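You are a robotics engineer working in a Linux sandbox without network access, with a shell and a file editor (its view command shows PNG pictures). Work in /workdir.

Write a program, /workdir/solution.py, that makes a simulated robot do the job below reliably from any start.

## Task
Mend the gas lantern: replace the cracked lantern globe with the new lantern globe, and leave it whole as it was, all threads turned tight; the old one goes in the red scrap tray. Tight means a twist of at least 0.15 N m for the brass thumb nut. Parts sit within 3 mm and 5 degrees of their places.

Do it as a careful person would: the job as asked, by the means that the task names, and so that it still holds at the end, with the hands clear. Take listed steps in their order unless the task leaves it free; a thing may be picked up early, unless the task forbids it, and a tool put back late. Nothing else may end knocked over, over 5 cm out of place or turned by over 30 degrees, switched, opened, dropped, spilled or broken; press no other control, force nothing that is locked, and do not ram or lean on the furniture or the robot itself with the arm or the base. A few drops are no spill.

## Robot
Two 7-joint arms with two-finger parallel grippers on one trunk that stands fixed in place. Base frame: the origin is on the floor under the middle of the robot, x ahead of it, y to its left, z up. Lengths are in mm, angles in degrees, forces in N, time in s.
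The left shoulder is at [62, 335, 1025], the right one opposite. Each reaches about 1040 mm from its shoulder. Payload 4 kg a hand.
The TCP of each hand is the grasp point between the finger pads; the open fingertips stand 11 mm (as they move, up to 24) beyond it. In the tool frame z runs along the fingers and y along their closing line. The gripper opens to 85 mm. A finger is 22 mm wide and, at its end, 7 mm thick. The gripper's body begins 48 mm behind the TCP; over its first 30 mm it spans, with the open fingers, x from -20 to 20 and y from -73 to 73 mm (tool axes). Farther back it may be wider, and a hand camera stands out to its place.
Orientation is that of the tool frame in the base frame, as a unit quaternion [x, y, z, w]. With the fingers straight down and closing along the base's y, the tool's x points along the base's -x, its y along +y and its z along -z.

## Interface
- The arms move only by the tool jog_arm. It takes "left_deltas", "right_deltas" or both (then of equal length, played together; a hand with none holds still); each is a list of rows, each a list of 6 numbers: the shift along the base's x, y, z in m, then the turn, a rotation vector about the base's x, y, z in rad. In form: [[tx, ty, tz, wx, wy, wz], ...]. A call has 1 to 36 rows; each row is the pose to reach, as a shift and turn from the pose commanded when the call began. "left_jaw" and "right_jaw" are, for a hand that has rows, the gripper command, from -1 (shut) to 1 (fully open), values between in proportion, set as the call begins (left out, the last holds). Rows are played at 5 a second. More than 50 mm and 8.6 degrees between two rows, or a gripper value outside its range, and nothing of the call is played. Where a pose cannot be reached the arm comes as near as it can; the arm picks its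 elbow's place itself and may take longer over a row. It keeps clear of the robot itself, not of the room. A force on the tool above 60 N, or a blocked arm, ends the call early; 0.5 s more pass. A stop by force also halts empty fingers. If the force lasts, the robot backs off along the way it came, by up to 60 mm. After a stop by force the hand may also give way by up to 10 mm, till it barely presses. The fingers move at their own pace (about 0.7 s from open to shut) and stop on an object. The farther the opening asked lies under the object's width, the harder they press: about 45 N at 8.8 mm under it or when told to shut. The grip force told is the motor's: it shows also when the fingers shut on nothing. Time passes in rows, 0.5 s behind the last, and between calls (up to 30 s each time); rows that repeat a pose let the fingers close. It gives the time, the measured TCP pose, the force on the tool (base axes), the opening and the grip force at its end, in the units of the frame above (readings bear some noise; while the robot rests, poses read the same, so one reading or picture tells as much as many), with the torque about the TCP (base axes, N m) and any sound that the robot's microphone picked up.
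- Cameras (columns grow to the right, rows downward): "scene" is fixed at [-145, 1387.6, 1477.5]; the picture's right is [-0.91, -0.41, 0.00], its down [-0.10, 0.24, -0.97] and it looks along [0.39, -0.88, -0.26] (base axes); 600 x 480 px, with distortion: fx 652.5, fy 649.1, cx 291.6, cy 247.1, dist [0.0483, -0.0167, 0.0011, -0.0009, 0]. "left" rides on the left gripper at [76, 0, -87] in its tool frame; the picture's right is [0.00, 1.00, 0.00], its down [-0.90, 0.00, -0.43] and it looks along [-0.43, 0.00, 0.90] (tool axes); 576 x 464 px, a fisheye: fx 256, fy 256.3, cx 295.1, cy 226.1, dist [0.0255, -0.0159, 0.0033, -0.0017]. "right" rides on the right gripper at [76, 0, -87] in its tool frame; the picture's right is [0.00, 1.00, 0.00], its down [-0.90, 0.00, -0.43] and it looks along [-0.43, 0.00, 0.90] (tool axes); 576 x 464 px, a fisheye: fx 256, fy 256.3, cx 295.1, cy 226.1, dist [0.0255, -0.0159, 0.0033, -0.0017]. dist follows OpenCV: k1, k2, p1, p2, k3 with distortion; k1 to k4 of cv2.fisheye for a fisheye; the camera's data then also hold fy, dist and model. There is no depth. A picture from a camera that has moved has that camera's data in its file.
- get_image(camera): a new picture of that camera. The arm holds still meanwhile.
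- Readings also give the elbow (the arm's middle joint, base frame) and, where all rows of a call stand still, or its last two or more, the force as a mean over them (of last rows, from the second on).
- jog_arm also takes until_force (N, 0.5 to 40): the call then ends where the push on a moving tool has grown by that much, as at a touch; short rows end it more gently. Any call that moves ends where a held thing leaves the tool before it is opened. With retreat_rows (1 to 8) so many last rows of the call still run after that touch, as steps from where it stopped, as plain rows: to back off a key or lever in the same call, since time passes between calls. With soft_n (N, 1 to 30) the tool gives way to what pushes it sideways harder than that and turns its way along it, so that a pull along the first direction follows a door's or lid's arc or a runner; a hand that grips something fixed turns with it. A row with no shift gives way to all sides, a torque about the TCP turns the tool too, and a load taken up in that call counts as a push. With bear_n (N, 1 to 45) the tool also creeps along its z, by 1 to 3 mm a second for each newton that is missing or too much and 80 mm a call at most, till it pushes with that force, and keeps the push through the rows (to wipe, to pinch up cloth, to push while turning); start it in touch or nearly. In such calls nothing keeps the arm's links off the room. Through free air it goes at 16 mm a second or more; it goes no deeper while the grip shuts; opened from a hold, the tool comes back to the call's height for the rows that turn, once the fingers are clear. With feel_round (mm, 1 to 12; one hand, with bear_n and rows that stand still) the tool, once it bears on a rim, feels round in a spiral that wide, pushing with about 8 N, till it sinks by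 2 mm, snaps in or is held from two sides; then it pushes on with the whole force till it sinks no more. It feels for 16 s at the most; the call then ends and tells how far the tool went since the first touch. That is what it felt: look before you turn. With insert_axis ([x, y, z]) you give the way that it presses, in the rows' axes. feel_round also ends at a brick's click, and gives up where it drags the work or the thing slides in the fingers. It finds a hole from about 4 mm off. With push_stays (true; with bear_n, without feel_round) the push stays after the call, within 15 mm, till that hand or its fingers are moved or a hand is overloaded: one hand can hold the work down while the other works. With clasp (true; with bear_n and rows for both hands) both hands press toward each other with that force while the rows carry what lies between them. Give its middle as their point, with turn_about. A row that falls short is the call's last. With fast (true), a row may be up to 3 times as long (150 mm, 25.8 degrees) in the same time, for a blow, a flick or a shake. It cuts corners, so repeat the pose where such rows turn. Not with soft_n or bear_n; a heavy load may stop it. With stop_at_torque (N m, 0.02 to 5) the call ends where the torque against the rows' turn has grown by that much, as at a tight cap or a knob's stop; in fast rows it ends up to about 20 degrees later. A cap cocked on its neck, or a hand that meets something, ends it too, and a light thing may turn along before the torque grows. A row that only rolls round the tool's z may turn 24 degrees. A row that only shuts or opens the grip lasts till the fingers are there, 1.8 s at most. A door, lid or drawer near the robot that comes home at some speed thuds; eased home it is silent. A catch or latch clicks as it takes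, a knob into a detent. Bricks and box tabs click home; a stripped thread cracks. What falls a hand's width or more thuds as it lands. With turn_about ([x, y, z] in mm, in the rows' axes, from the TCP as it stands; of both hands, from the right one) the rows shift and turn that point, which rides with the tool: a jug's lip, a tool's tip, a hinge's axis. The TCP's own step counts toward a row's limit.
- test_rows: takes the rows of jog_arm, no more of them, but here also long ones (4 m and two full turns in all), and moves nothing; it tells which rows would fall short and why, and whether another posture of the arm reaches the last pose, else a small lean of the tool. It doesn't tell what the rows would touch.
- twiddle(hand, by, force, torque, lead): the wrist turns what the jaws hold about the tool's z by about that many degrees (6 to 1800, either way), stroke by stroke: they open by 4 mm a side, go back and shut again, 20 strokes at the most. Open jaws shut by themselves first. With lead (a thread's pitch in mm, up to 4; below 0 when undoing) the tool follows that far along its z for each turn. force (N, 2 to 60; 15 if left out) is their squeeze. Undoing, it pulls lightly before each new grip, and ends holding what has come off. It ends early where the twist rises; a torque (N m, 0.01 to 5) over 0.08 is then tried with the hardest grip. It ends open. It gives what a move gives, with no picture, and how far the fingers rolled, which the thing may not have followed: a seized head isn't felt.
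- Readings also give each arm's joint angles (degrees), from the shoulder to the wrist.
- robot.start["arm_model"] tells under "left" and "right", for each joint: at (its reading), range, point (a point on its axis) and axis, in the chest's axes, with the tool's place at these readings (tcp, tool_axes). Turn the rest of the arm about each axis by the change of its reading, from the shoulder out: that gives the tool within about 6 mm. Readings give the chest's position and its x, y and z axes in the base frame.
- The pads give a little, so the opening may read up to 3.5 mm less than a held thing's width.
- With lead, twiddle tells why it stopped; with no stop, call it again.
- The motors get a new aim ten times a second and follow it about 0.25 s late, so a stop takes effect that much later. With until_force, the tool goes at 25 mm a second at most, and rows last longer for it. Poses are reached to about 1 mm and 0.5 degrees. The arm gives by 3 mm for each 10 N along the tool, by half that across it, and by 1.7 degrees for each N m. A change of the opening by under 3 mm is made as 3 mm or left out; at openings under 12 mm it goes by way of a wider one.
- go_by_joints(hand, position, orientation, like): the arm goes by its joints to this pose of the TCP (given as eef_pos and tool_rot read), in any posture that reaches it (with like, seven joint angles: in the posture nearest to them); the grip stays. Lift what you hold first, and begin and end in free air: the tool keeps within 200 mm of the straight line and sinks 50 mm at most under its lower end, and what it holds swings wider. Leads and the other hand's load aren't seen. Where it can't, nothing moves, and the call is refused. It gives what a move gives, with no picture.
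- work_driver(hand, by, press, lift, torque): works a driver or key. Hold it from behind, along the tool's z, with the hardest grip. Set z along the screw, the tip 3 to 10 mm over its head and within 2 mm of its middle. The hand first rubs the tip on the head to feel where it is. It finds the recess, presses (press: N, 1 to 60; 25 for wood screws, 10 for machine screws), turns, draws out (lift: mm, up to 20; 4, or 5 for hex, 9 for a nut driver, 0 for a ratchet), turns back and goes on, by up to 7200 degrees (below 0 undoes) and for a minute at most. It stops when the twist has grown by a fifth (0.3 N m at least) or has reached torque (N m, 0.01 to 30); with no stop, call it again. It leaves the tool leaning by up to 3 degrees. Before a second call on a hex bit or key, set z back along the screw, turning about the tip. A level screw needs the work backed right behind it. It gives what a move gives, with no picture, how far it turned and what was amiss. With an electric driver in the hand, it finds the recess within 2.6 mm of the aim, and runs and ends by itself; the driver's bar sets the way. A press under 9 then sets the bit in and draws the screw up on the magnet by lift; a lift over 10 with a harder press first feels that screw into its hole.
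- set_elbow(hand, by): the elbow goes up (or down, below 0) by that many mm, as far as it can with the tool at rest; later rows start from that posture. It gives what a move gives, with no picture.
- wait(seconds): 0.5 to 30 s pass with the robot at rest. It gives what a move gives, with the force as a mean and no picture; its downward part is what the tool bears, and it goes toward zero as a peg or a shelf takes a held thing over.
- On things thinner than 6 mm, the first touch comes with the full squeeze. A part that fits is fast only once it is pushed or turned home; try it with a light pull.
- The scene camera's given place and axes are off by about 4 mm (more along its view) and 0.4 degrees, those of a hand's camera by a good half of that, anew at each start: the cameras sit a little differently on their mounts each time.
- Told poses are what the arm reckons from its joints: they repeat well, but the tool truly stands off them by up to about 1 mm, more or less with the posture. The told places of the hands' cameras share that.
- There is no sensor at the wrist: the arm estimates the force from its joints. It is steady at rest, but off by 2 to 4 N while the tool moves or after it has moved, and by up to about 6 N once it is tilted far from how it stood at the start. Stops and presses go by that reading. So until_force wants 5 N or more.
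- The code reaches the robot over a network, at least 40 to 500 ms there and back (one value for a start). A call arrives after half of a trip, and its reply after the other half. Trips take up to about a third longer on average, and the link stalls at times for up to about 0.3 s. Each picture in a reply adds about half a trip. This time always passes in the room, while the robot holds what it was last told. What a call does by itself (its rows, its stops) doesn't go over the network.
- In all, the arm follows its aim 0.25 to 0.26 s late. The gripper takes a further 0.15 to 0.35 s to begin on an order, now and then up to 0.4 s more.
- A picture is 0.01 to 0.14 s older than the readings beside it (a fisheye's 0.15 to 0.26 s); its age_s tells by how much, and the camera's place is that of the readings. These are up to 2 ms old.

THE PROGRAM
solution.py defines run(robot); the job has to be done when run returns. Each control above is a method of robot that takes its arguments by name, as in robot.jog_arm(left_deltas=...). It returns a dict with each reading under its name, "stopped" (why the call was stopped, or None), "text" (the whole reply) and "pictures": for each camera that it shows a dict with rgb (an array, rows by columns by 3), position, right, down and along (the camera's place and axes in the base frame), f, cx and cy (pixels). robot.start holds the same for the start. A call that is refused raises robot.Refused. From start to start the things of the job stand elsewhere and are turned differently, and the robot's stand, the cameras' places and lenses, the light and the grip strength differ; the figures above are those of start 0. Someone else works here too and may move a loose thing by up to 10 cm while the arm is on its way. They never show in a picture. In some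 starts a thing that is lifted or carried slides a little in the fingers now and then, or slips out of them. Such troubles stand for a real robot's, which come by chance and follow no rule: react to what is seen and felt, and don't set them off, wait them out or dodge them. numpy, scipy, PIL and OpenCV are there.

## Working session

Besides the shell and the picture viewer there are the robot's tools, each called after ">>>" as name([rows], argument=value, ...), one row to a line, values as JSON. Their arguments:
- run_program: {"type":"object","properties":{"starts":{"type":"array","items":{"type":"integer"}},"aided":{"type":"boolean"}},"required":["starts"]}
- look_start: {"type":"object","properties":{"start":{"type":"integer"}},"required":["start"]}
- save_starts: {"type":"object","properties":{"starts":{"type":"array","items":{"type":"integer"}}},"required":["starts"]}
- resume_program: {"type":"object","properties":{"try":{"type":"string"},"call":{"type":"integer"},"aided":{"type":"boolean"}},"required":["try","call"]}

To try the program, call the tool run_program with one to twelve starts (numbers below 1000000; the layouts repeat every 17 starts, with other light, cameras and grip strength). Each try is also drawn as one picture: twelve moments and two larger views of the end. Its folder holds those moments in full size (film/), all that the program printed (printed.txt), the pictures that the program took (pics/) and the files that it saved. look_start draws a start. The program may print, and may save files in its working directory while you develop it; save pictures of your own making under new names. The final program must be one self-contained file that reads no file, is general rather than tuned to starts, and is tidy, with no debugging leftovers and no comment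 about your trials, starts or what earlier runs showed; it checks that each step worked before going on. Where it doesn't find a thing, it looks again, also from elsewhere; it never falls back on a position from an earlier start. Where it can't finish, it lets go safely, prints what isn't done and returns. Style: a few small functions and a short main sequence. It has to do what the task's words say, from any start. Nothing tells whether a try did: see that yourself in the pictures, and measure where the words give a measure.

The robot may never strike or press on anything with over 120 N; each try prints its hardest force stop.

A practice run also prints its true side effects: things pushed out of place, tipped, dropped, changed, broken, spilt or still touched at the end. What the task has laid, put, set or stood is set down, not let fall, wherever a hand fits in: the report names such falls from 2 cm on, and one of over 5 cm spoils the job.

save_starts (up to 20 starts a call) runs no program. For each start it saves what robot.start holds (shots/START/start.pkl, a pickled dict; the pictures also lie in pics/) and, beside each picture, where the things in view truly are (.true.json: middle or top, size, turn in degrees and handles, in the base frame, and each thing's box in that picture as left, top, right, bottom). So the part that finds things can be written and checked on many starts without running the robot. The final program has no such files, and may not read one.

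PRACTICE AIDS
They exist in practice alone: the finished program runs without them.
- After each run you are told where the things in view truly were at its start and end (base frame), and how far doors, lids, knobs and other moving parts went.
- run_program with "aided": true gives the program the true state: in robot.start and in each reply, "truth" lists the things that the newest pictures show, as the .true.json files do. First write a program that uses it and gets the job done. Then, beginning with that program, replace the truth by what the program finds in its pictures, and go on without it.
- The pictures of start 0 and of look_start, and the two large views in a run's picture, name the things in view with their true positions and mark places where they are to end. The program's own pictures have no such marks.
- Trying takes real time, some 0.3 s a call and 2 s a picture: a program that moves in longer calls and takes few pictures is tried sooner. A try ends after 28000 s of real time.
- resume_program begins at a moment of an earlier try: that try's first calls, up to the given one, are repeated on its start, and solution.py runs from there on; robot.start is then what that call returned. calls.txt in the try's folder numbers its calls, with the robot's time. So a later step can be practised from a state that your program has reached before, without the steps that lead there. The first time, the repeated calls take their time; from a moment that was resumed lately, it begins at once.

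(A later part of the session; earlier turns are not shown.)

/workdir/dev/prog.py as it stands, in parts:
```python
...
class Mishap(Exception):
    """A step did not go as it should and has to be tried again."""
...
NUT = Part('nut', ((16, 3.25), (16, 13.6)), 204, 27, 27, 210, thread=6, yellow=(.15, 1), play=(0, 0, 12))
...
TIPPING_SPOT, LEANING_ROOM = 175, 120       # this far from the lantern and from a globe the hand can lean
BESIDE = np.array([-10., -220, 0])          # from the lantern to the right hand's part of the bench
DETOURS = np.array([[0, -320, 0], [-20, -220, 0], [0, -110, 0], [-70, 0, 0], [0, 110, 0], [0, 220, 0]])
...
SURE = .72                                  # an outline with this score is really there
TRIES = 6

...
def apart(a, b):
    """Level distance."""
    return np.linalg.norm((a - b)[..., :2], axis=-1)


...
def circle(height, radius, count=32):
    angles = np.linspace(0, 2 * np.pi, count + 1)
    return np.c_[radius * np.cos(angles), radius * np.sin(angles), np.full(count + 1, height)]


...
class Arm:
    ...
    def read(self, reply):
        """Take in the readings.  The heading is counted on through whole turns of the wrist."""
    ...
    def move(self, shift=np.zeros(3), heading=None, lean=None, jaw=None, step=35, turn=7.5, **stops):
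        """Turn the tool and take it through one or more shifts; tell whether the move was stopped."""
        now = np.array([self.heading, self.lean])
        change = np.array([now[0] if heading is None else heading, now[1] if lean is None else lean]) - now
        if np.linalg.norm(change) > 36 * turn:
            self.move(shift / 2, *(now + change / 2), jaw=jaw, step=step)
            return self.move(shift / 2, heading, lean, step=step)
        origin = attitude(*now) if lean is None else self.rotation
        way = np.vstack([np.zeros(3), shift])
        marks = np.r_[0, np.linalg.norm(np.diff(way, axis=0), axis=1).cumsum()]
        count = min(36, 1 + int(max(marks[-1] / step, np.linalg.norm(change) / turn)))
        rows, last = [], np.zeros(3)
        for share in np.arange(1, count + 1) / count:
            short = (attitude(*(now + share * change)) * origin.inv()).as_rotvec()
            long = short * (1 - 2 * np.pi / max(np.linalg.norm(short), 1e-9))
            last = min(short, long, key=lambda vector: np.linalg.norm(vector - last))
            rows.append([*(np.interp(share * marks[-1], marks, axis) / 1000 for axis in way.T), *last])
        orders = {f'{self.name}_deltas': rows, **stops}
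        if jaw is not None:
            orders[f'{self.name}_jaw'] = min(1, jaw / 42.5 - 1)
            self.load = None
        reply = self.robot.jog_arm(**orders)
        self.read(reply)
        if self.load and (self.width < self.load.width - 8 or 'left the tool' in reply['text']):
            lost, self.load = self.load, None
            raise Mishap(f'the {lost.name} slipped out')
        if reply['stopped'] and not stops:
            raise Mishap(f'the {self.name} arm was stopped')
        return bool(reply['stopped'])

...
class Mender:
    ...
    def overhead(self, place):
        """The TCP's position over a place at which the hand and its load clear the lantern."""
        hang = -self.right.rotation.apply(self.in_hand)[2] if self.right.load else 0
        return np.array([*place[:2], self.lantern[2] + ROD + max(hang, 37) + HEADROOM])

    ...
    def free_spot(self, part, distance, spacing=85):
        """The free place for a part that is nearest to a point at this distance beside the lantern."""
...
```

```bash
cd /workdir; sed -n 430,860p dev/prog.py
```

```text
    def find(self, part):
        """Look for a part, first where it was last known to be."""
        searches = (self.seek_on_lantern, self.seek_on_bench)
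        for seek in searches if self.on_lantern(self.places[part]) else reversed(searches):
            place = seek(part)
            if place is not None:
                self.places[part] = place
                return place
        raise Mishap(f'the {part.name} was not found')

    def felt_bench(self):
        """The bench's height, as a touch on the top of the tight nut gives it."""
        arm, reach = self.right, TIGHT_NUT + NUT.height + SHUT_TIPS
        arm.go(self.overhead(self.find_lantern()), jaw=0)
        if not arm.feel(self.lantern + up(reach - 15)):
            raise Mishap('the nut was not felt')
        height = arm.position[2] - reach
        self.rise()
        return height

    def calibrate(self):
        """Work out how the camera sits on the hand from views of the nut from all sides."""
        arm, nut = self.right, self.lantern + up(TIGHT_NUT)
        terms, seen = [], []
        for turn, back in ((70, 1), (0, 1), (-70, 1), (-150, 0), (-50, 0), (50, 0), (150, 0)):
            heading = arm.outward(nut) + turn
            camera = attitude(heading, 0).apply(CAMERA) * [1, 1, 0]
            arm.go(nut + up(50) - back * camera, heading, 0, jaw=NUT.jaw)
            place = sight(self.snap(), NUT, nut, (10, 10, 0))
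            if place is None:
                raise Mishap('the nut was lost from sight')
            ray = place + up(NUT.height) - self.picture['position']
            along_ray = np.c_[np.eye(2), -ray[:2] / ray[2]]
            terms.append(np.c_[np.eye(2), -along_ray @ arm.rotation.as_matrix()])
            seen.append(place[:2])
        solution, misfit = np.linalg.lstsq(np.vstack(terms), np.hstack(seen), rcond=None)[:2]
        if misfit[0] > 10:
            raise Mishap('the views of the nut disagree')
        self.camera_error += solution[2:]

    def survey(self):
        """Learn where everything is before anything is taken apart."""
        self.stand_off()
        self.lantern[2] = self.felt_bench()
        self.calibrate()
        self.places = {part: self.lantern + up(part.seat) for part in (NUT, HOOD, OLD_GLOBE)}
        self.places[NEW_GLOBE] = self.lantern + BESIDE
        self.find(NEW_GLOBE)
        self.find_tray()

    # The left hand

    def steady(self):
        """Take hold of the lantern by the gallery under its globe."""
        self.stand_off()
        forward = attitude(HOLD_HEADING, HOLD_LEAN).apply([0, 0, 1])
        for gap, height, lean in ((200, 60, -50), (60, 0, HOLD_LEAN), (60, 0, HOLD_LEAN), (3, 0, HOLD_LEAN)):
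            position = self.find_lantern() + up(WAIST + height) - gap * forward
            self.left.go(position, HOLD_HEADING, lean, step=max(15, gap / 5))
        self.left.move(jaw=0)
        if abs(self.left.width - WAIST_WIDTH) > 5:
            raise Mishap('the left hand missed the lantern')

    def stand_off(self):
        """Take the left hand off the lantern and out of the way."""
        arm = self.left
        arm.move(jaw=85)
        if apart(arm.position, self.lantern) < 100:
            back = arm.rotation.apply([0, 0, -1])
            arm.move(60 * back, step=20)
            arm.move(140 * back + up(60), HOLD_HEADING, -50)
        arm.rest(STANDBY, HOLD_HEADING, -20)

    # Taking and putting

    def held_place(self):
        return self.right.position + self.right.rotation.apply(self.in_hand)

    def tcp_for(self, place):
        """The TCP's position that has the held part at a place."""
        return place - self.right.rotation.apply(self.in_hand)

    def gauge(self, part, play):
        """See how the part sits in the fingers; tell whether it sits upright."""
        arm = self.right
        place, _ = fit(self.snap(), part.outline, self.held_place(), play)
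        place, score = fit(self.picture, part.outline, place, (3, 3, 0))
        self.in_hand = arm.rotation.inv().apply(place - arm.position)
        return score > SURE

    def route(self, part, start, goal):
        """Places from above start to above goal that keep a part just clear of all it passes."""
        way = np.linspace(start, goal, 60)
        ends = [apart(end, self.lantern) - 1 for end in (start, goal) if not self.on_lantern(end)]
        rod = ROD + max(part.play[2] + 3 - HEADROOM, 0)     # cleared even by a part that slides to the fingertips
        things = [(self.lantern, min([BERTH + part.lean, *ends]), rod), (self.tray, TRAY_SIDE, TRAY_RIM)]
        for other, place in self.others_on_bench(part).items():
            things.append((place, other.radius + part.radius + 45, other.height))
        tops = [height * (apart(way, place) < reach) for place, reach, height in things]
        way[:, 2] = self.lantern[2] + np.max(tops, axis=0) + HEADROOM
        return way

    def heading_for(self, part, start, goal):
        """The heading that keeps the hand's bulk best off the lantern and the leaflet along a route."""
        way, easiest = self.route(part, start, goal), self.right.outward((start + goal) / 2)
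        turns = np.arange(-4, 5) * 15 if part.lean else np.arange(-9, 10) * 15
        shadows = np.array([footprint(easiest + turn, part.lean) for turn in turns]) + up(self.lantern[2])
        trouble = np.zeros(len(turns))
        for x, y, _ in way[way[:, 2] < self.lantern[2] + ROD]:
            below = shadows + [x, y, 0]
            close = np.mean(apart(below, self.lantern) < 85, axis=1)
            trouble = np.maximum(trouble, close + cluttered(self.picture, below))
        return easiest + turns[np.argmin(trouble + abs(turns) / 5000)]

    def reach_for(self, part, goal):
        """Find a part and shut the fingers on it, in a way that suits its goal."""
        arm, place = self.right, self.find(part)
        arm.go(self.overhead(place), self.heading_for(part, place, goal), part.lean, jaw=part.jaw)
        if not arm.go(place + up(part.grip + 40), step=10, until_force=12):
            closer = sight(self.snap(), part, place, (12, 12, 0), sure=.6)
            if closer is None:
                raise Mishap(f'the {part.name} is no longer where it was')
            if not self.on_lantern(place):
                place = closer
            arm.go(place + up(part.grip + 40))
            arm.feel(place + up(part.grip))
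        self.touched.add(part)
        raised = arm.position[2] - part.grip - place[2]     # it may lie on something
        if raised > 14:
            raise Mishap(f'the way to the {part.name} is blocked')
        arm.grasp(part)
        self.in_hand = arm.rotation.inv().apply(place + up(raised) - arm.position)

    def take(self, part, goal):
        """Lift a part a little from wherever it is."""
        arm = self.right
        self.reach_for(part, goal)
        self.gauge(part, (6, 6, 0))
        arm.load, gripped_at = part, arm.position
        arm.move(up(TUG), step=2)
        if arm.feel(gripped_at + up(HEADROOM)):
            arm.go(gripped_at)
            arm.load = None
            raise Mishap(f'the {part.name} is stuck')

    def bring(self, part, goal):
        """Carry a part to above a goal, low over the bench so that it cannot fall far."""
        arm = self.right
        if arm.load:
            arm.move(heading=self.heading_for(part, self.held_place(), goal))
        else:
            self.take(part, goal)
        way = self.tcp_for(self.route(part, self.held_place(), goal))
        arm.go(way[0], step=10)
        arm.go(way)
        self.places[part] = goal

    def lower(self, place):
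        """Let the held part down on a place; tell how far off that level it came to rest."""
        touched = self.right.feel(self.tcp_for(place - up(10)))
        return abs(self.held_place()[2] - place[2]) if touched else np.inf

    def set_down(self, part, place):
        """Stand a part on a place.  If it touches early at one place after another, it has slid in the fingers."""
        self.bring(part, place)
        self.gauge(part, part.play)
        if self.lower(place) > 14 + 15 * len(self.blocked):
            self.blocked.append(place)
            raise Mishap(f'the {part.name} found no room to stand')
        self.right.move(jaw=part.jaw)
        self.rise()

    def free_spot(self, part, distance, spacing=85):
        """The free place for a part that is nearest to a point at this distance beside the lantern."""
        middle = self.lantern + BESIDE
        plan, room = bare_bench(self.look(middle), middle)
        margins = [room - part.radius - 12, apart(plan, self.lantern) - BERTH, 0 * room]
        margins += [apart(plan, place) - 70 for place in self.blocked]
        for other, place in self.others_on_bench(part).items():
            seen = self.sight_on_bench(other) if apart(place, middle) < 200 else None
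            self.places[other] = place if seen is None else seen
            margins.append(apart(plan, self.places[other]) - max(part.radius + other.radius + 25, spacing))
        merit = np.min(margins, axis=0) - apart(plan, self.lantern - [0, distance, 0]) / 10
        return plan.reshape(-1, 3)[merit.argmax()]

    def park(self, part):
        self.set_down(part, self.free_spot(part, part.spot))

    def scrap(self, part):
        self.set_down(part, self.find_tray())
        if apart(self.find(part), self.find_tray()) > TRAY_SIDE / 2:
            raise Mishap(f'the {part.name} is not in the tray')

    def seat(self, part):
        """Put a part on the lantern, feeling round a little if it does not go down."""
        arm, lift = self.right, up(ROD + 12 - part.seat)
        place = self.find_lantern() + up(part.seat)
        self.bring(part, place)
        for nudge in np.vstack([np.zeros((2, 3)), circle(0, 1.4, 6)[1:]]):
            arm.go(self.tcp_for(place + lift))
            if not self.gauge(part, part.play):
                raise Mishap(f'the {part.name} sits askew in the fingers')
            arm.go(self.tcp_for(place + nudge + lift))
            if self.lower(place + nudge) < 3:
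                break
        else:
            raise Mishap(f'the {part.name} does not go down on its seat')
        arm.move(jaw=part.jaw)
        if apart(self.find(part), self.lantern) > 3:
            raise Mishap(f'the {part.name} is off its seat')

    def let_go(self):
        """Empty the right hand, setting down what it still holds, and lift it clear."""
        arm = self.right
        if arm.load:
            self.park(arm.load)
        elif arm.width > 5 and arm.position[2] < self.overhead(arm.position)[2] - 3:
            arm.move(jaw=arm.width + 20)
        self.rise()

    # Fallen parts

    def spot_nut(self):
        """Find the nut by its colour and see from straight above how it lies."""
        for picture in self.views(self.places[NUT]):
            found = brass(picture, self.lantern[2])
            if found and apart(found[0], picture['position']) > 15:
                found = brass(self.look(found[0]), self.lantern[2])
            if found:
                self.places[NUT] = found[0]
                return found
        raise Mishap('the nut was not found')

    def nut_upright(self, place):
        self.right.go(place + up(70))
        place = sight(self.snap(), NUT, place, (12, 12, 0))
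        return place is not None and fit(self.picture, COLLAR, place, (2, 2, 0))[1] < .3

    def touch_down(self, place, heading, lean, jaw):
        """Bring the fingertips down at a place on the bench, as far as they go."""
        arm = self.right
        self.in_hand = np.array([-lean / 7, 0, SHUT_TIPS])
        arm.go(self.overhead(place), heading, max(lean, 0), jaw=jaw)
        arm.go(place + up(130), heading, lean, step=10)
        arm.feel(self.tcp_for(place + up(5)))

    def drag(self, place, shift, heading, lean):
        """Draw a thing over the bench under the shut fingertips."""
        self.touch_down(place, heading, lean, 0)
        self.right.move(np.outer([0, 1], shift) - up(3), step=3)

    def shift_nut(self, place, goal, before, after):
        """Move the nut with the fingertips, while the hand goes from one heading and lean to another."""
        arm = self.right
        self.touch_down(place, *before, NUT.jaw)
        arm.move(jaw=0)
        if arm.width < 10:
            raise Mishap('the fingers missed the nut')
        way = self.tcp_for(self.route(NUT, place, goal) + up(5))
        arm.go(way[0], step=10)
        arm.go(way)
        arm.go(goal + up(55), *after)
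        self.lower(goal)
        arm.move(jaw=NUT.jaw)
        self.places[NUT] = goal

    def stand_up_nut(self):
        """Draw a fallen nut out of any corner, and tip it by quarter turns till it stands upright."""
        globe = self.places[NEW_GLOBE]
        if not self.on_lantern(globe) and apart(self.spot_nut()[0], globe) < 90:
            self.set_down(NEW_GLOBE, self.free_spot(NEW_GLOBE, NEW_GLOBE.spot, LEANING_ROOM))
        goal, ring = self.free_spot(NUT, TIPPING_SPOT, LEANING_ROOM), circle(0, 31)[1:]
        aslant = self.right.outward(goal) - 60
        for _ in range(10):
            place, axis = self.spot_nut()
            crowding = cluttered(self.picture, place + ring[:, None]) @ ring
            slanted = self.heading_for(replace(NUT, lean=32), place, goal), 32
            if np.linalg.norm(crowding) > 120:
                self.drag(place, -30 * crowding / np.linalg.norm(crowding), *slanted)
            elif apart(place, goal) > 25:
                self.shift_nut(place, goal, slanted, slanted)
            elif axis is not None:
                self.shift_nut(place, goal, (aslant + (axis - aslant + 90) % 180 - 90, 0), (aslant, 45))
            elif self.nut_upright(place):
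                return
            else:
                self.shift_nut(place, goal, (aslant, -34), (aslant, 45))
        raise Mishap('the nut does not stand upright')

    def roll_hood(self, place):
        """Grip the upturned hood across the edge of its rim, turn it over and lay it where it was."""
        arm, aslant = self.right, self.right.outward(place) - 60
        ahead, along = attitude(aslant, 0).apply([1, 0, 0]), attitude(aslant, 60).apply([0, 0, 1])
        grip = place + up(HOOD.height - 1) - 13 * ahead - 11 * along
        arm.go(self.overhead(grip - 50 * along), aslant, 30, jaw=85)
        arm.go(grip - 50 * along, aslant, 60)
        arm.feel(grip)
        arm.move(jaw=0)
        if arm.width < 60:
            raise Mishap('the fingers missed the hood')
        arm.move(up(120), step=10)
        arm.go(place - 40 * ahead + up(150), aslant, 0)
        arm.move(heading=aslant + 180, turn=15)
        arm.move(lean=-60)
        arm.feel(arm.position - up(100))
        arm.move(jaw=85)
        arm.move(-30 * along, step=5)

    def stand_up_hood(self):
        """Turn the hood over if it lies on its back, first drawing it away from the lantern if need be."""
        goal, outlines = self.lantern + [-40, -190, 0], (HOOD.outline, UPTURNED_HOOD.outline)
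        for _ in range(4):
            place = self.seek_on_bench(UPTURNED_HOOD)
            if place is None or best_of(self.picture, outlines, place, 8)[0] == HOOD.outline:
                return
            self.places[HOOD] = place
            if 0 < self.lantern[1] - place[1] < 170:
                self.drag(place, goal - place, self.heading_for(HOOD, place, goal), 0)
            else:
                self.roll_hood(place)
        raise Mishap('the hood does not stand upright')

    def recover(self):
        """After a mishap, stand a part up again if it has tumbled onto the bench."""
        for part, stand_up in ((NUT, self.stand_up_nut), (HOOD, self.stand_up_hood)):
            if part in self.touched:
                self.stand_off()
                if self.seek_on_lantern(part) is None:
                    stand_up()
                self.touched.remove(part)

    # The nut

    def regrip_nut(self, turn):
        """Grip the nut anew, with the wrist this far from the middle of its range."""
        arm = self.right
        arm.move(jaw=NUT.width + 11)
        arm.move(heading=arm.outward(arm.position) + turn, turn=23)
        arm.grasp(NUT)

    def unscrew(self):
        """Turn the nut till a light pull finds it free, and leave it resting on the rod."""
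        arm = self.right
        for _ in range(14):
            self.regrip_nut(-STROKE / 2)
            arm.move(up(PITCH * STROKE / 360), arm.heading + STROKE, turn=12)
            height = arm.position[2]
            arm.move(up(TUG), step=2)
            free = arm.position[2] > height + TUG * .6
            arm.move(up(-TUG))
            if free:
                return
        raise Mishap('the nut does not come off')

    def tighten(self):
        """Run the nut down the rod and turn it till it stands firm against the torque."""
        arm = self.right
        for _ in range(6):
            self.regrip_nut(STROKE / 2)
            arm.move(up(-3))
            if arm.move(up(-PITCH * STROKE / 360), arm.heading - STROKE, turn=23, stop_at_torque=.4):
                break
            arm.move(up(3))
        for _ in range(6):
            reply = self.robot.twiddle(hand='right', by=720, force=15, torque=TIGHT, lead=PITCH)
            arm.read(reply)
            if 'torque asked for' in reply['text'] and abs(reply['fingers rolled']) < 10:
                return
        raise Mishap('the nut does not get tight')

    def nut_on_rod(self):
        self.stand_off()
        return self.on_lantern(self.find(NUT))

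    def take_off_nut(self):
        if self.nut_on_rod():
            self.steady()
            self.reach_for(NUT, self.lantern + up(NUT.seat))
            self.unscrew()
            self.let_go()
        self.park(NUT)
        self.stand_off()

    def screw_on_nut(self):
        if not self.nut_on_rod():
            self.seat(NUT)
        self.steady()
        self.reach_for(NUT, self.lantern + up(NUT.seat))
        self.tighten()
        self.let_go()
        if abs(self.felt_bench() - self.lantern[2]) > 2:
            raise Mishap('the nut is not as far down as it was')

    def withdraw(self):
        self.stand_off()
        self.rest()


def run(robot):
    mender = Mender(robot)
    steps = (
        ('find the things', mender.survey),
        ('make room beside the lantern', mender.park, NEW_GLOBE),
        ('take off the nut', mender.take_off_nut),
        ('take off the hood', mender.park, HOOD),
        ('put the cracked globe in the tray', mender.scrap, OLD_GLOBE),
        ('fit the new globe', mender.seat, NEW_GLOBE),
        ('put the hood back', mender.seat, HOOD),
        ('screw the nut tight', mender.screw_on_nut),
    )
    for number, (_, *step) in enumerate(steps):
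        if not mender.attempt(*step):
            print('Not done:', '; '.join(name for name, *_ in steps[number:]))
            break
    if not mender.attempt(mender.withdraw):
        print('Not done: take the hands clear')
```

```bash
cd /workdir; cp dev/prog.py dev/prog_pre074.py
python3 - <<'E'
p='dev/prog.py'
s=open(p).read()
def rep(a,b):
    global s
    assert s.count(a)==1,(a,s.count(a))
    s=s.replace(a,b)
rep("""        elif arm.width > 5 and arm.position[2] < self.overhead(arm.position)[2] - 3:""",
    """        elif arm.position[2] < self.overhead(arm.position)[2] - 3:""")
rep("""            raise Mishap(f'the {self.name} arm was stopped')""",
    """            raise Mishap(f'the {self.name} arm was stopped ({reply["stopped"]})')""")
rep("TRIES = 6","TRIES = 8")
rep('''    def free_spot(self, part, distance, spacing=85):
        """The free place for a part that is nearest to a point at this distance beside the lantern."""
''','''    def free_spot(self, part, distance, spacing=85, overhang=np.zeros(3)):
        """The free place for a part that is nearest to a point at this distance beside the lantern.

        The other parts keep their spacing from the hand's middle, which may overhang that place.
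        """
''')
rep("""            margins.append(apart(plan, self.places[other]) - max(part.radius + other.radius + 25, spacing))""",
    """            margins.append(apart(plan + overhang, self.places[other]) - max(part.radius + other.radius + 25, spacing))""")
rep("""        goal, ring = self.free_spot(NUT, TIPPING_SPOT, LEANING_ROOM), circle(0, 31)[1:]
""","""        goal, ring = self.free_spot(NUT, TIPPING_SPOT, LEANING_ROOM, OVERHANG), circle(0, 31)[1:]
""")
rep("""BESIDE = np.array""","""OVERHANG = np.array([45., -35, 0])          # from the fingertips to the middle of the tipped-back hand
BESIDE = np.array""")
open(p,'w').write(s)
E
cat dev/exp19.py; cat dev/wrap.py; awk 'length>120' dev/prog.py; grep -h "stopped" runs/072*/printed.txt | head
```

```text
def run(robot):
    p = _Proxy(robot); m = Mender.__new__(Mender); _S['m'] = m
    m.robot = p; m.left, m.right = Arm(p, 'left'), Arm(p, 'right'); m.in_hand = np.zeros(3); m.blocked = []; m.touched = set()
    if m.left.position[1] > -50:
        m.camera_error = np.array([-1.8,-1.4,3.]); m.lantern = np.array([505.,0,860]); m.tray = np.array([566.,223,864])
        m.places = {NEW_GLOBE: np.array([505.,-310,860])}
    else:
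        m.camera_error = np.array([-1.,1,-.6]); m.lantern = np.array([552.,-102,860.5]); m.tray = np.array([617.,120,864])
        m.places = {NEW_GLOBE: np.array([556.,-408,860.5])}
    m.places.update({part: m.lantern + up(part.seat) for part in (NUT, HOOD, OLD_GLOBE)})
    first = [m.left.position[1] > -50]
    def take_off_nut():
        if first[0]:
            first[0] = False; m.touched.add(NUT); raise Mishap('fallen')
        m.take_off_nut()
    for step in ((take_off_nut,), (m.park, HOOD), (m.scrap, OLD_GLOBE), (m.seat, NEW_GLOBE), (m.seat, HOOD), (m.screw_on_nut,), (m.withdraw,)):
        if not m.attempt(*step): print('FAILED'); break
    print('end')


# ---- development wrapper
import pickle, time as _time
np.set_printoptions(suppress=True, precision=1)
_LOG = open('log.txt', 'w'); _say = print; _T = {}; _S = dict(t=0, n=0, step='', m=None, low=[])
_H = {'nut': 8, 'hood': 12, 'new globe': 34, 'cracked globe': 34}
_N = {'nut': 'brass thumb nut', 'hood': 'lantern hood', 'new globe': 'new lantern globe', 'cracked globe': 'cracked lantern globe'}
def _log(*a): _say(*a, file=_LOG, flush=True)
def print(*a): _say(f"[{_S['t']:.0f} {_S['step']}]", *a); _log('####', *a)
def _true(name):
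    t = _T.get(_N[name])
    return '' if t is None else (np.array(t['centre']) - up(_H[name]), t['tilt'], round(_S['t'] - t['at']))
class _Proxy:
    def __init__(s, r): s.r = r; s.start = r.start; s.Refused = r.Refused; s.calls = 0; s.note(r.start)
    def note(s, rep):
        _S['t'] = rep.get('time_s', _S['t'])
        if 'right_eef_pos' in rep: s.last = rep
        for t in rep.get('truth') or []:
            if 'centre' in t: _T[t['name']] = dict(t, at=_S['t'])
    def __getattr__(s, name):
        def call(**kw):
            s.calls += 1
            rep = getattr(s.r, name)(**kw); s.note(rep)
            if name == 'get_image':
                _S['n'] += 1; p = rep['pictures'][kw['camera']]
                pickle.dump(dict(pic={k: v for k, v in p.items() if k != 'rgb'}, truth=dict(_T), err=_S['m'].camera_error if _S['m'] else 0,
                                 read={k: v for k, v in s.last.items() if k not in ('pictures', 'truth')}), open(f"q{_S['n']:03d}.pkl", 'wb'))
                cv2.imwrite(f"q{_S['n']:03d}.png", p['rgb'][..., ::-1]); _log(f"  pic {_S['n']} call {s.calls}")
                return rep
            h = 'left' if 'left_deltas' in kw or kw.get('hand') == 'left' else 'right'
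            m = Rotation.from_quat(rep[h + '_tool_rot']).as_matrix().T
            extra = [l for l in rep['text'].split('\n') if not l.startswith(('time_s', 'left_', 'right_', 'chest', 'right joints', 'left joints', 'taken', 'stops so far'))]
            _log(f"c{s.calls} {rep['time_s']} {h[0]}", np.array(rep[h + '_eef_pos']), f"h{(bearing(m[1]) + 270) % 360 - 180:.0f} l{np.degrees(np.arctan2(m[0][2], -m[2][2])):.0f}",
                 'w', rep[h + '_width'], 'F', np.array(rep[h + '_wrist_force']), 'j', np.round(rep[h + '_joint angles']).astype(int),
                 {k: v for k, v in kw.items() if 'deltas' not in k and 'jaw' not in k} or '', 'STOP' if rep['stopped'] else '',
                 ' | '.join(e for e in extra if 'changed by as much' not in e)[:200])
            return rep
        return call
_fit, _sight, _run, _attempt, _init = fit, sight, run, Mender.attempt, Mender.__init__
def fit(picture, outline, *a):
    place, score = _fit(picture, outline, *a); _S['score'] = score
    if outline in LANTERN_TOPS or outline == ROD_TIP:
        g = _T.get('purple gas lantern')
        _log('    top', LANTERN_TOPS.index(outline) if outline != ROD_TIP else 'tip', place, f'{score:.2f}', '' if not g or outline != ROD_TIP else ('err', (place - g['centre'])[:2], g['tilt']))
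    return place, score
def sight(picture, part, *a, **k):
    place = _sight(picture, part, *a, **k); t = _true(part.name)
    _log('    sight', part.name, a[1], place, f"{_S['score']:.2f}", '' if not t else f'true {t[0]} tilt {t[1]} age {t[2]}' if place is None else f'err {place - t[0]} tilt {t[1]} age {t[2]}')
    if place is not None: _S['low'].append((round(_S['score'] - k.get('sure', SURE), 2), part.name, _S['n']))
    return place
def attempt(s, step, *a):
    _S['step'] = step.__name__ + ' ' + ' '.join(getattr(x, 'name', None) or x.__name__ for x in a); _log('==', _S['step'])
    def logged(*a):
        try: step(*a)
        except Mishap as m:
            if 'slipped' in str(m): print('TCP', s.right.position - s.lantern)
            raise
    return _attempt(s, logged, *a)
_gauge = Mender.gauge
def gauge(s, part, play):
    a = s.right.rotation.apply(s.in_hand); ok = _gauge(s, part, play); d = s.right.rotation.apply(s.in_hand) - a; _log('    gauge', part.name, d, ok)
    if np.linalg.norm(d) > 4: print('SLIDE', d)
    return ok
Mender.gauge = gauge
def init(s, r): _init(s, r); _S['m'] = s
_lower = Mender.lower
def lower(s, place):
    name = s.right.load.name if s.right.load else 'loose nut'; r = _lower(s, place); _log('    lower', name, place - s.lantern, f'{r:.1f} signed {s.right.position[2] - s.tcp_for(place)[2]:.1f}')
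    if r > 3 and s.on_lantern(place): print('MISS', round(r, 1))
    return r
Mender.attempt, Mender.__init__, Mender.lower = attempt, init, lower
def run(robot):
    p = _Proxy(robot); _run(p); m = _S['m']
    print('cam', m.camera_error, 'bench', round(m.lantern[2], 1), 'pics', _S['n'], 'margins', [(float(a), b, c) for a, b, c in sorted(_S['low'])[:2]], 'cpu', round(_time.process_time()))
[401 take_off_nut ] Mishap: the right arm was stopped.
[402 take_off_nut ] Mishap: the right arm was stopped.
[478 take_off_nut ] Mishap: the right arm was stopped.
```

```bash
cd /workdir; diff dev/prog_pre074.py dev/prog.py; awk 'length>120' dev/prog.py; python3 -m pyflakes dev/prog.py; cat dev/prog.py dev/wrap.py dev/exp19.py > solution.py; ls runs | tail -5
```

```text
71a72
> OVERHANG = np.array([45., -35, 0])          # from the fingertips to the middle of the tipped-back hand
76c77
< TRIES = 6
---
> TRIES = 8
288c289
<             raise Mishap(f'the {self.name} arm was stopped')
---
>             raise Mishap(f'the {self.name} arm was stopped ({reply["stopped"]})')
603,604c604,608
<     def free_spot(self, part, distance, spacing=85):
<         """The free place for a part that is nearest to a point at this distance beside the lantern."""
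---
>     def free_spot(self, part, distance, spacing=85, overhang=np.zeros(3)):
>         """The free place for a part that is nearest to a point at this distance beside the lantern.
> 
>         The other parts keep their spacing from the hand's middle, which may overhang that place.
>         """
612c616
<             margins.append(apart(plan, self.places[other]) - max(part.radius + other.radius + 25, spacing))
---
>             margins.append(apart(plan + overhang, self.places[other]) - max(part.radius + other.radius + 25, spacing))
647c651
<         elif arm.width > 5 and arm.position[2] < self.overhead(arm.position)[2] - 3:
---
>         elif arm.position[2] < self.overhead(arm.position)[2] - 3:
702c706
<         goal, ring = self.free_spot(NUT, TIPPING_SPOT, LEANING_ROOM), circle(0, 31)[1:]
---
>         goal, ring = self.free_spot(NUT, TIPPING_SPOT, LEANING_ROOM, OVERHANG), circle(0, 31)[1:]
069_start9067
070_start7007
071_start7010
072_start7007
073_start7010
python3.13: No module named pyflakes
```

```bash
cd /workdir
python3 - <<'E'
p='dev/prog.py'
s=open(p).read()
def rep(a,b):
    global s
    assert s.count(a)==1,(a,s.count(a))
    s=s.replace(a,b)
rep("""        The other parts keep their spacing from the hand's middle, which may overhang that place.
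""","""        The other parts keep their spacing both from that place and from the hand's overhang.
""")
rep("""            margins.append(apart(plan + overhang, self.places[other]) - max(part.radius + other.radius + 25, spacing))""",
"""            gap = max(part.radius + other.radius + 25, spacing)
            margins += [apart(spots, self.places[other]) - gap for spots in (plan, plan + overhang)]""")
open(p,'w').write(s)
E
python3 -c "import ast;ast.parse(open('dev/prog.py').read())"; cat dev/prog.py dev/wrap.py dev/exp19.py > solution.py
```

```text
(no output)
```

>>> resume_program(try="064_start7007", call=145, aided=true)

```text
start 7007: the program ran to its end; ended at 1034 s after 325 calls; force stops 0; side effects: none; picture: runs/074_start7007/film.png
truly, at the start (base frame, mm): new lantern globe middle [474.0, -146.0, 894.0], turned 155.0 degrees; lantern hood middle [505.0, 0.0, 1046.0], turned -90.0 degrees; brass thumb nut middle [505.0, 0.0, 1066.0], turned -90.0 degrees; cracked lantern globe middle [505.0, 0.0, 1006.0], turned -90.0 degrees; red scrap tray top [566.0, 223.0, 864.0], turned -107.0 degrees; purple gas lantern middle [505.0, 0.0, 964.0], turned -90.0 degrees; lantern leaflet middle [694.0, -130.0, 993.0], turned -90.0 degrees; red scrap tray middle [566.0, 223.0, 872.0], turned -107.0 degrees
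truly, at the end (base frame, mm): new lantern globe middle [506.0, -1.0, 1006.0], turned 158.0 degrees; lantern hood middle [505.0, -1.0, 1046.0], turned -95.0 degrees; brass thumb nut middle [505.0, 0.0, 1066.0], turned -139.0 degrees; cracked lantern globe middle [563.0, 226.0, 898.0], turned -90.0 degrees; red scrap tray top [566.0, 223.0, 864.0], turned -107.0 degrees; purple gas lantern middle [505.0, 0.0, 964.0], turned -90.0 degrees; lantern leaflet middle [694.0, -130.0, 993.0], turned -90.0 degrees; red scrap tray middle [566.0, 223.0, 872.0], turned -107.0 degrees
truly, parts that move: roti press handle turns from 0 (shut) to 80 (open) degrees: -0 at the start, -0 to -0 on the way, -0 at the end; coconut press plate slides from 0 (shut) to 122 (open) mm: 0 at the start, 0 to 0 on the way, 0 at the end; pressure lamp air pump slides from 0 (shut) to 35 (open) mm: -0 at the start, -0 to -0 on the way, -0 at the end; pressure lamp spark button slides from 0 (shut) to 4 (open) mm: -0 at the start, -0 to -0 on the way, -0 at the end; pressure lamp fuel valve turns from 0 (shut) to 120 (open) degrees: 0 at the start, 0 to 0 on the way, 0 at the end; coconut press screw wheel turns from 0 (shut) to 360 (open) degrees: 0 at the start, 0 to 0 on the way, 0 at the end
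[306 take_off_nut ] Mishap: fallen.
[661 seat new globe] Mishap: the new globe is no longer where it was.
[701 seat new globe] SLIDE [-1.2 -2.1 -3.8]
[1034 withdraw ] end
```

View /workdir/runs/074_start7007/film.png

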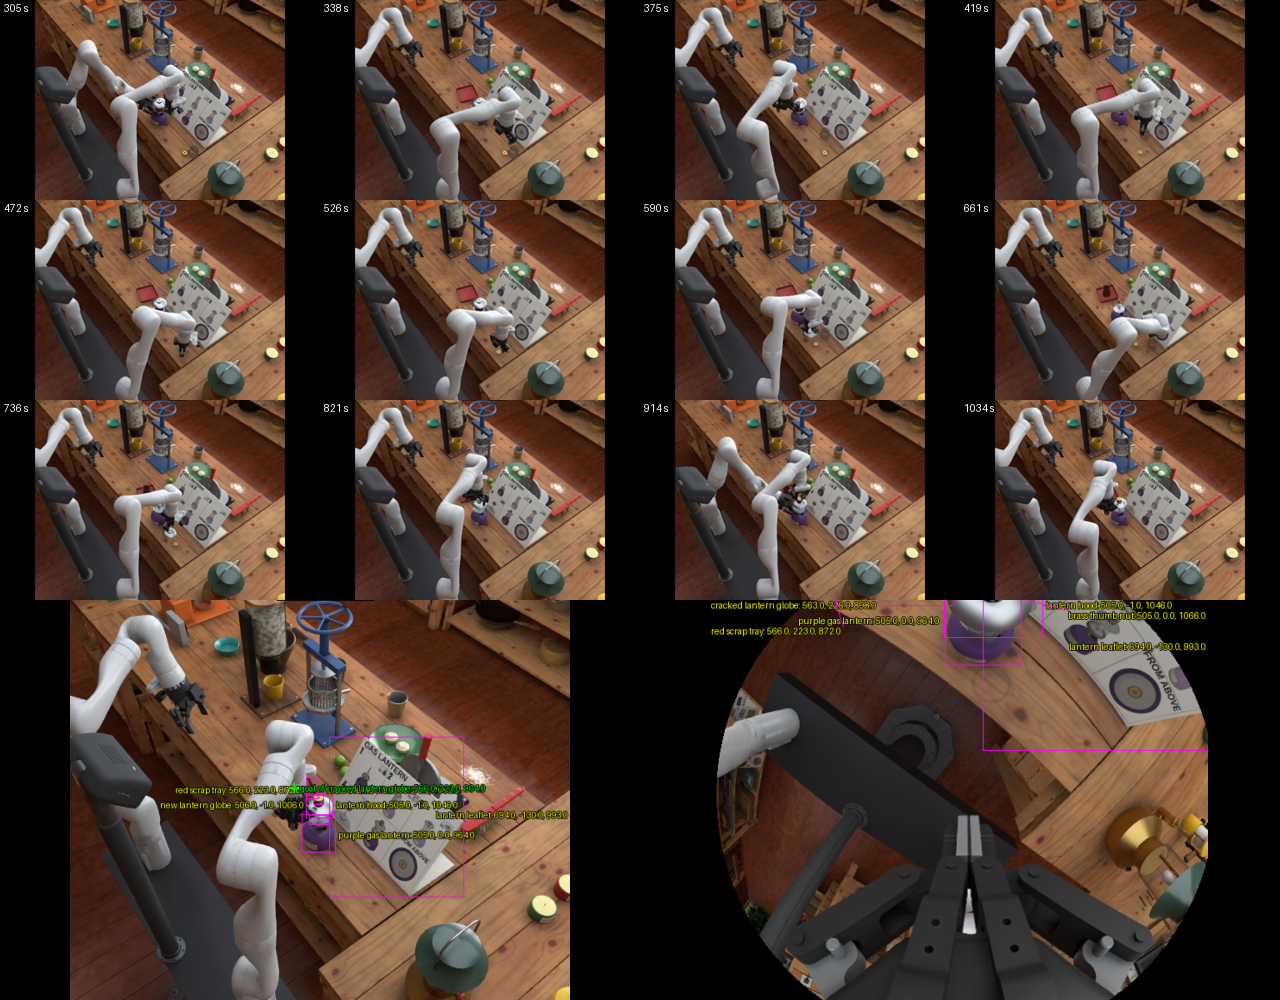

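```bash
cd /workdir; cp dev/prog.py solution.py; cp dev/prog.py dev/final_075.py; grep -nE "truth|pickle|open\(" solution.py; awk 'length>120' solution.py
```

```text
(no output)
```

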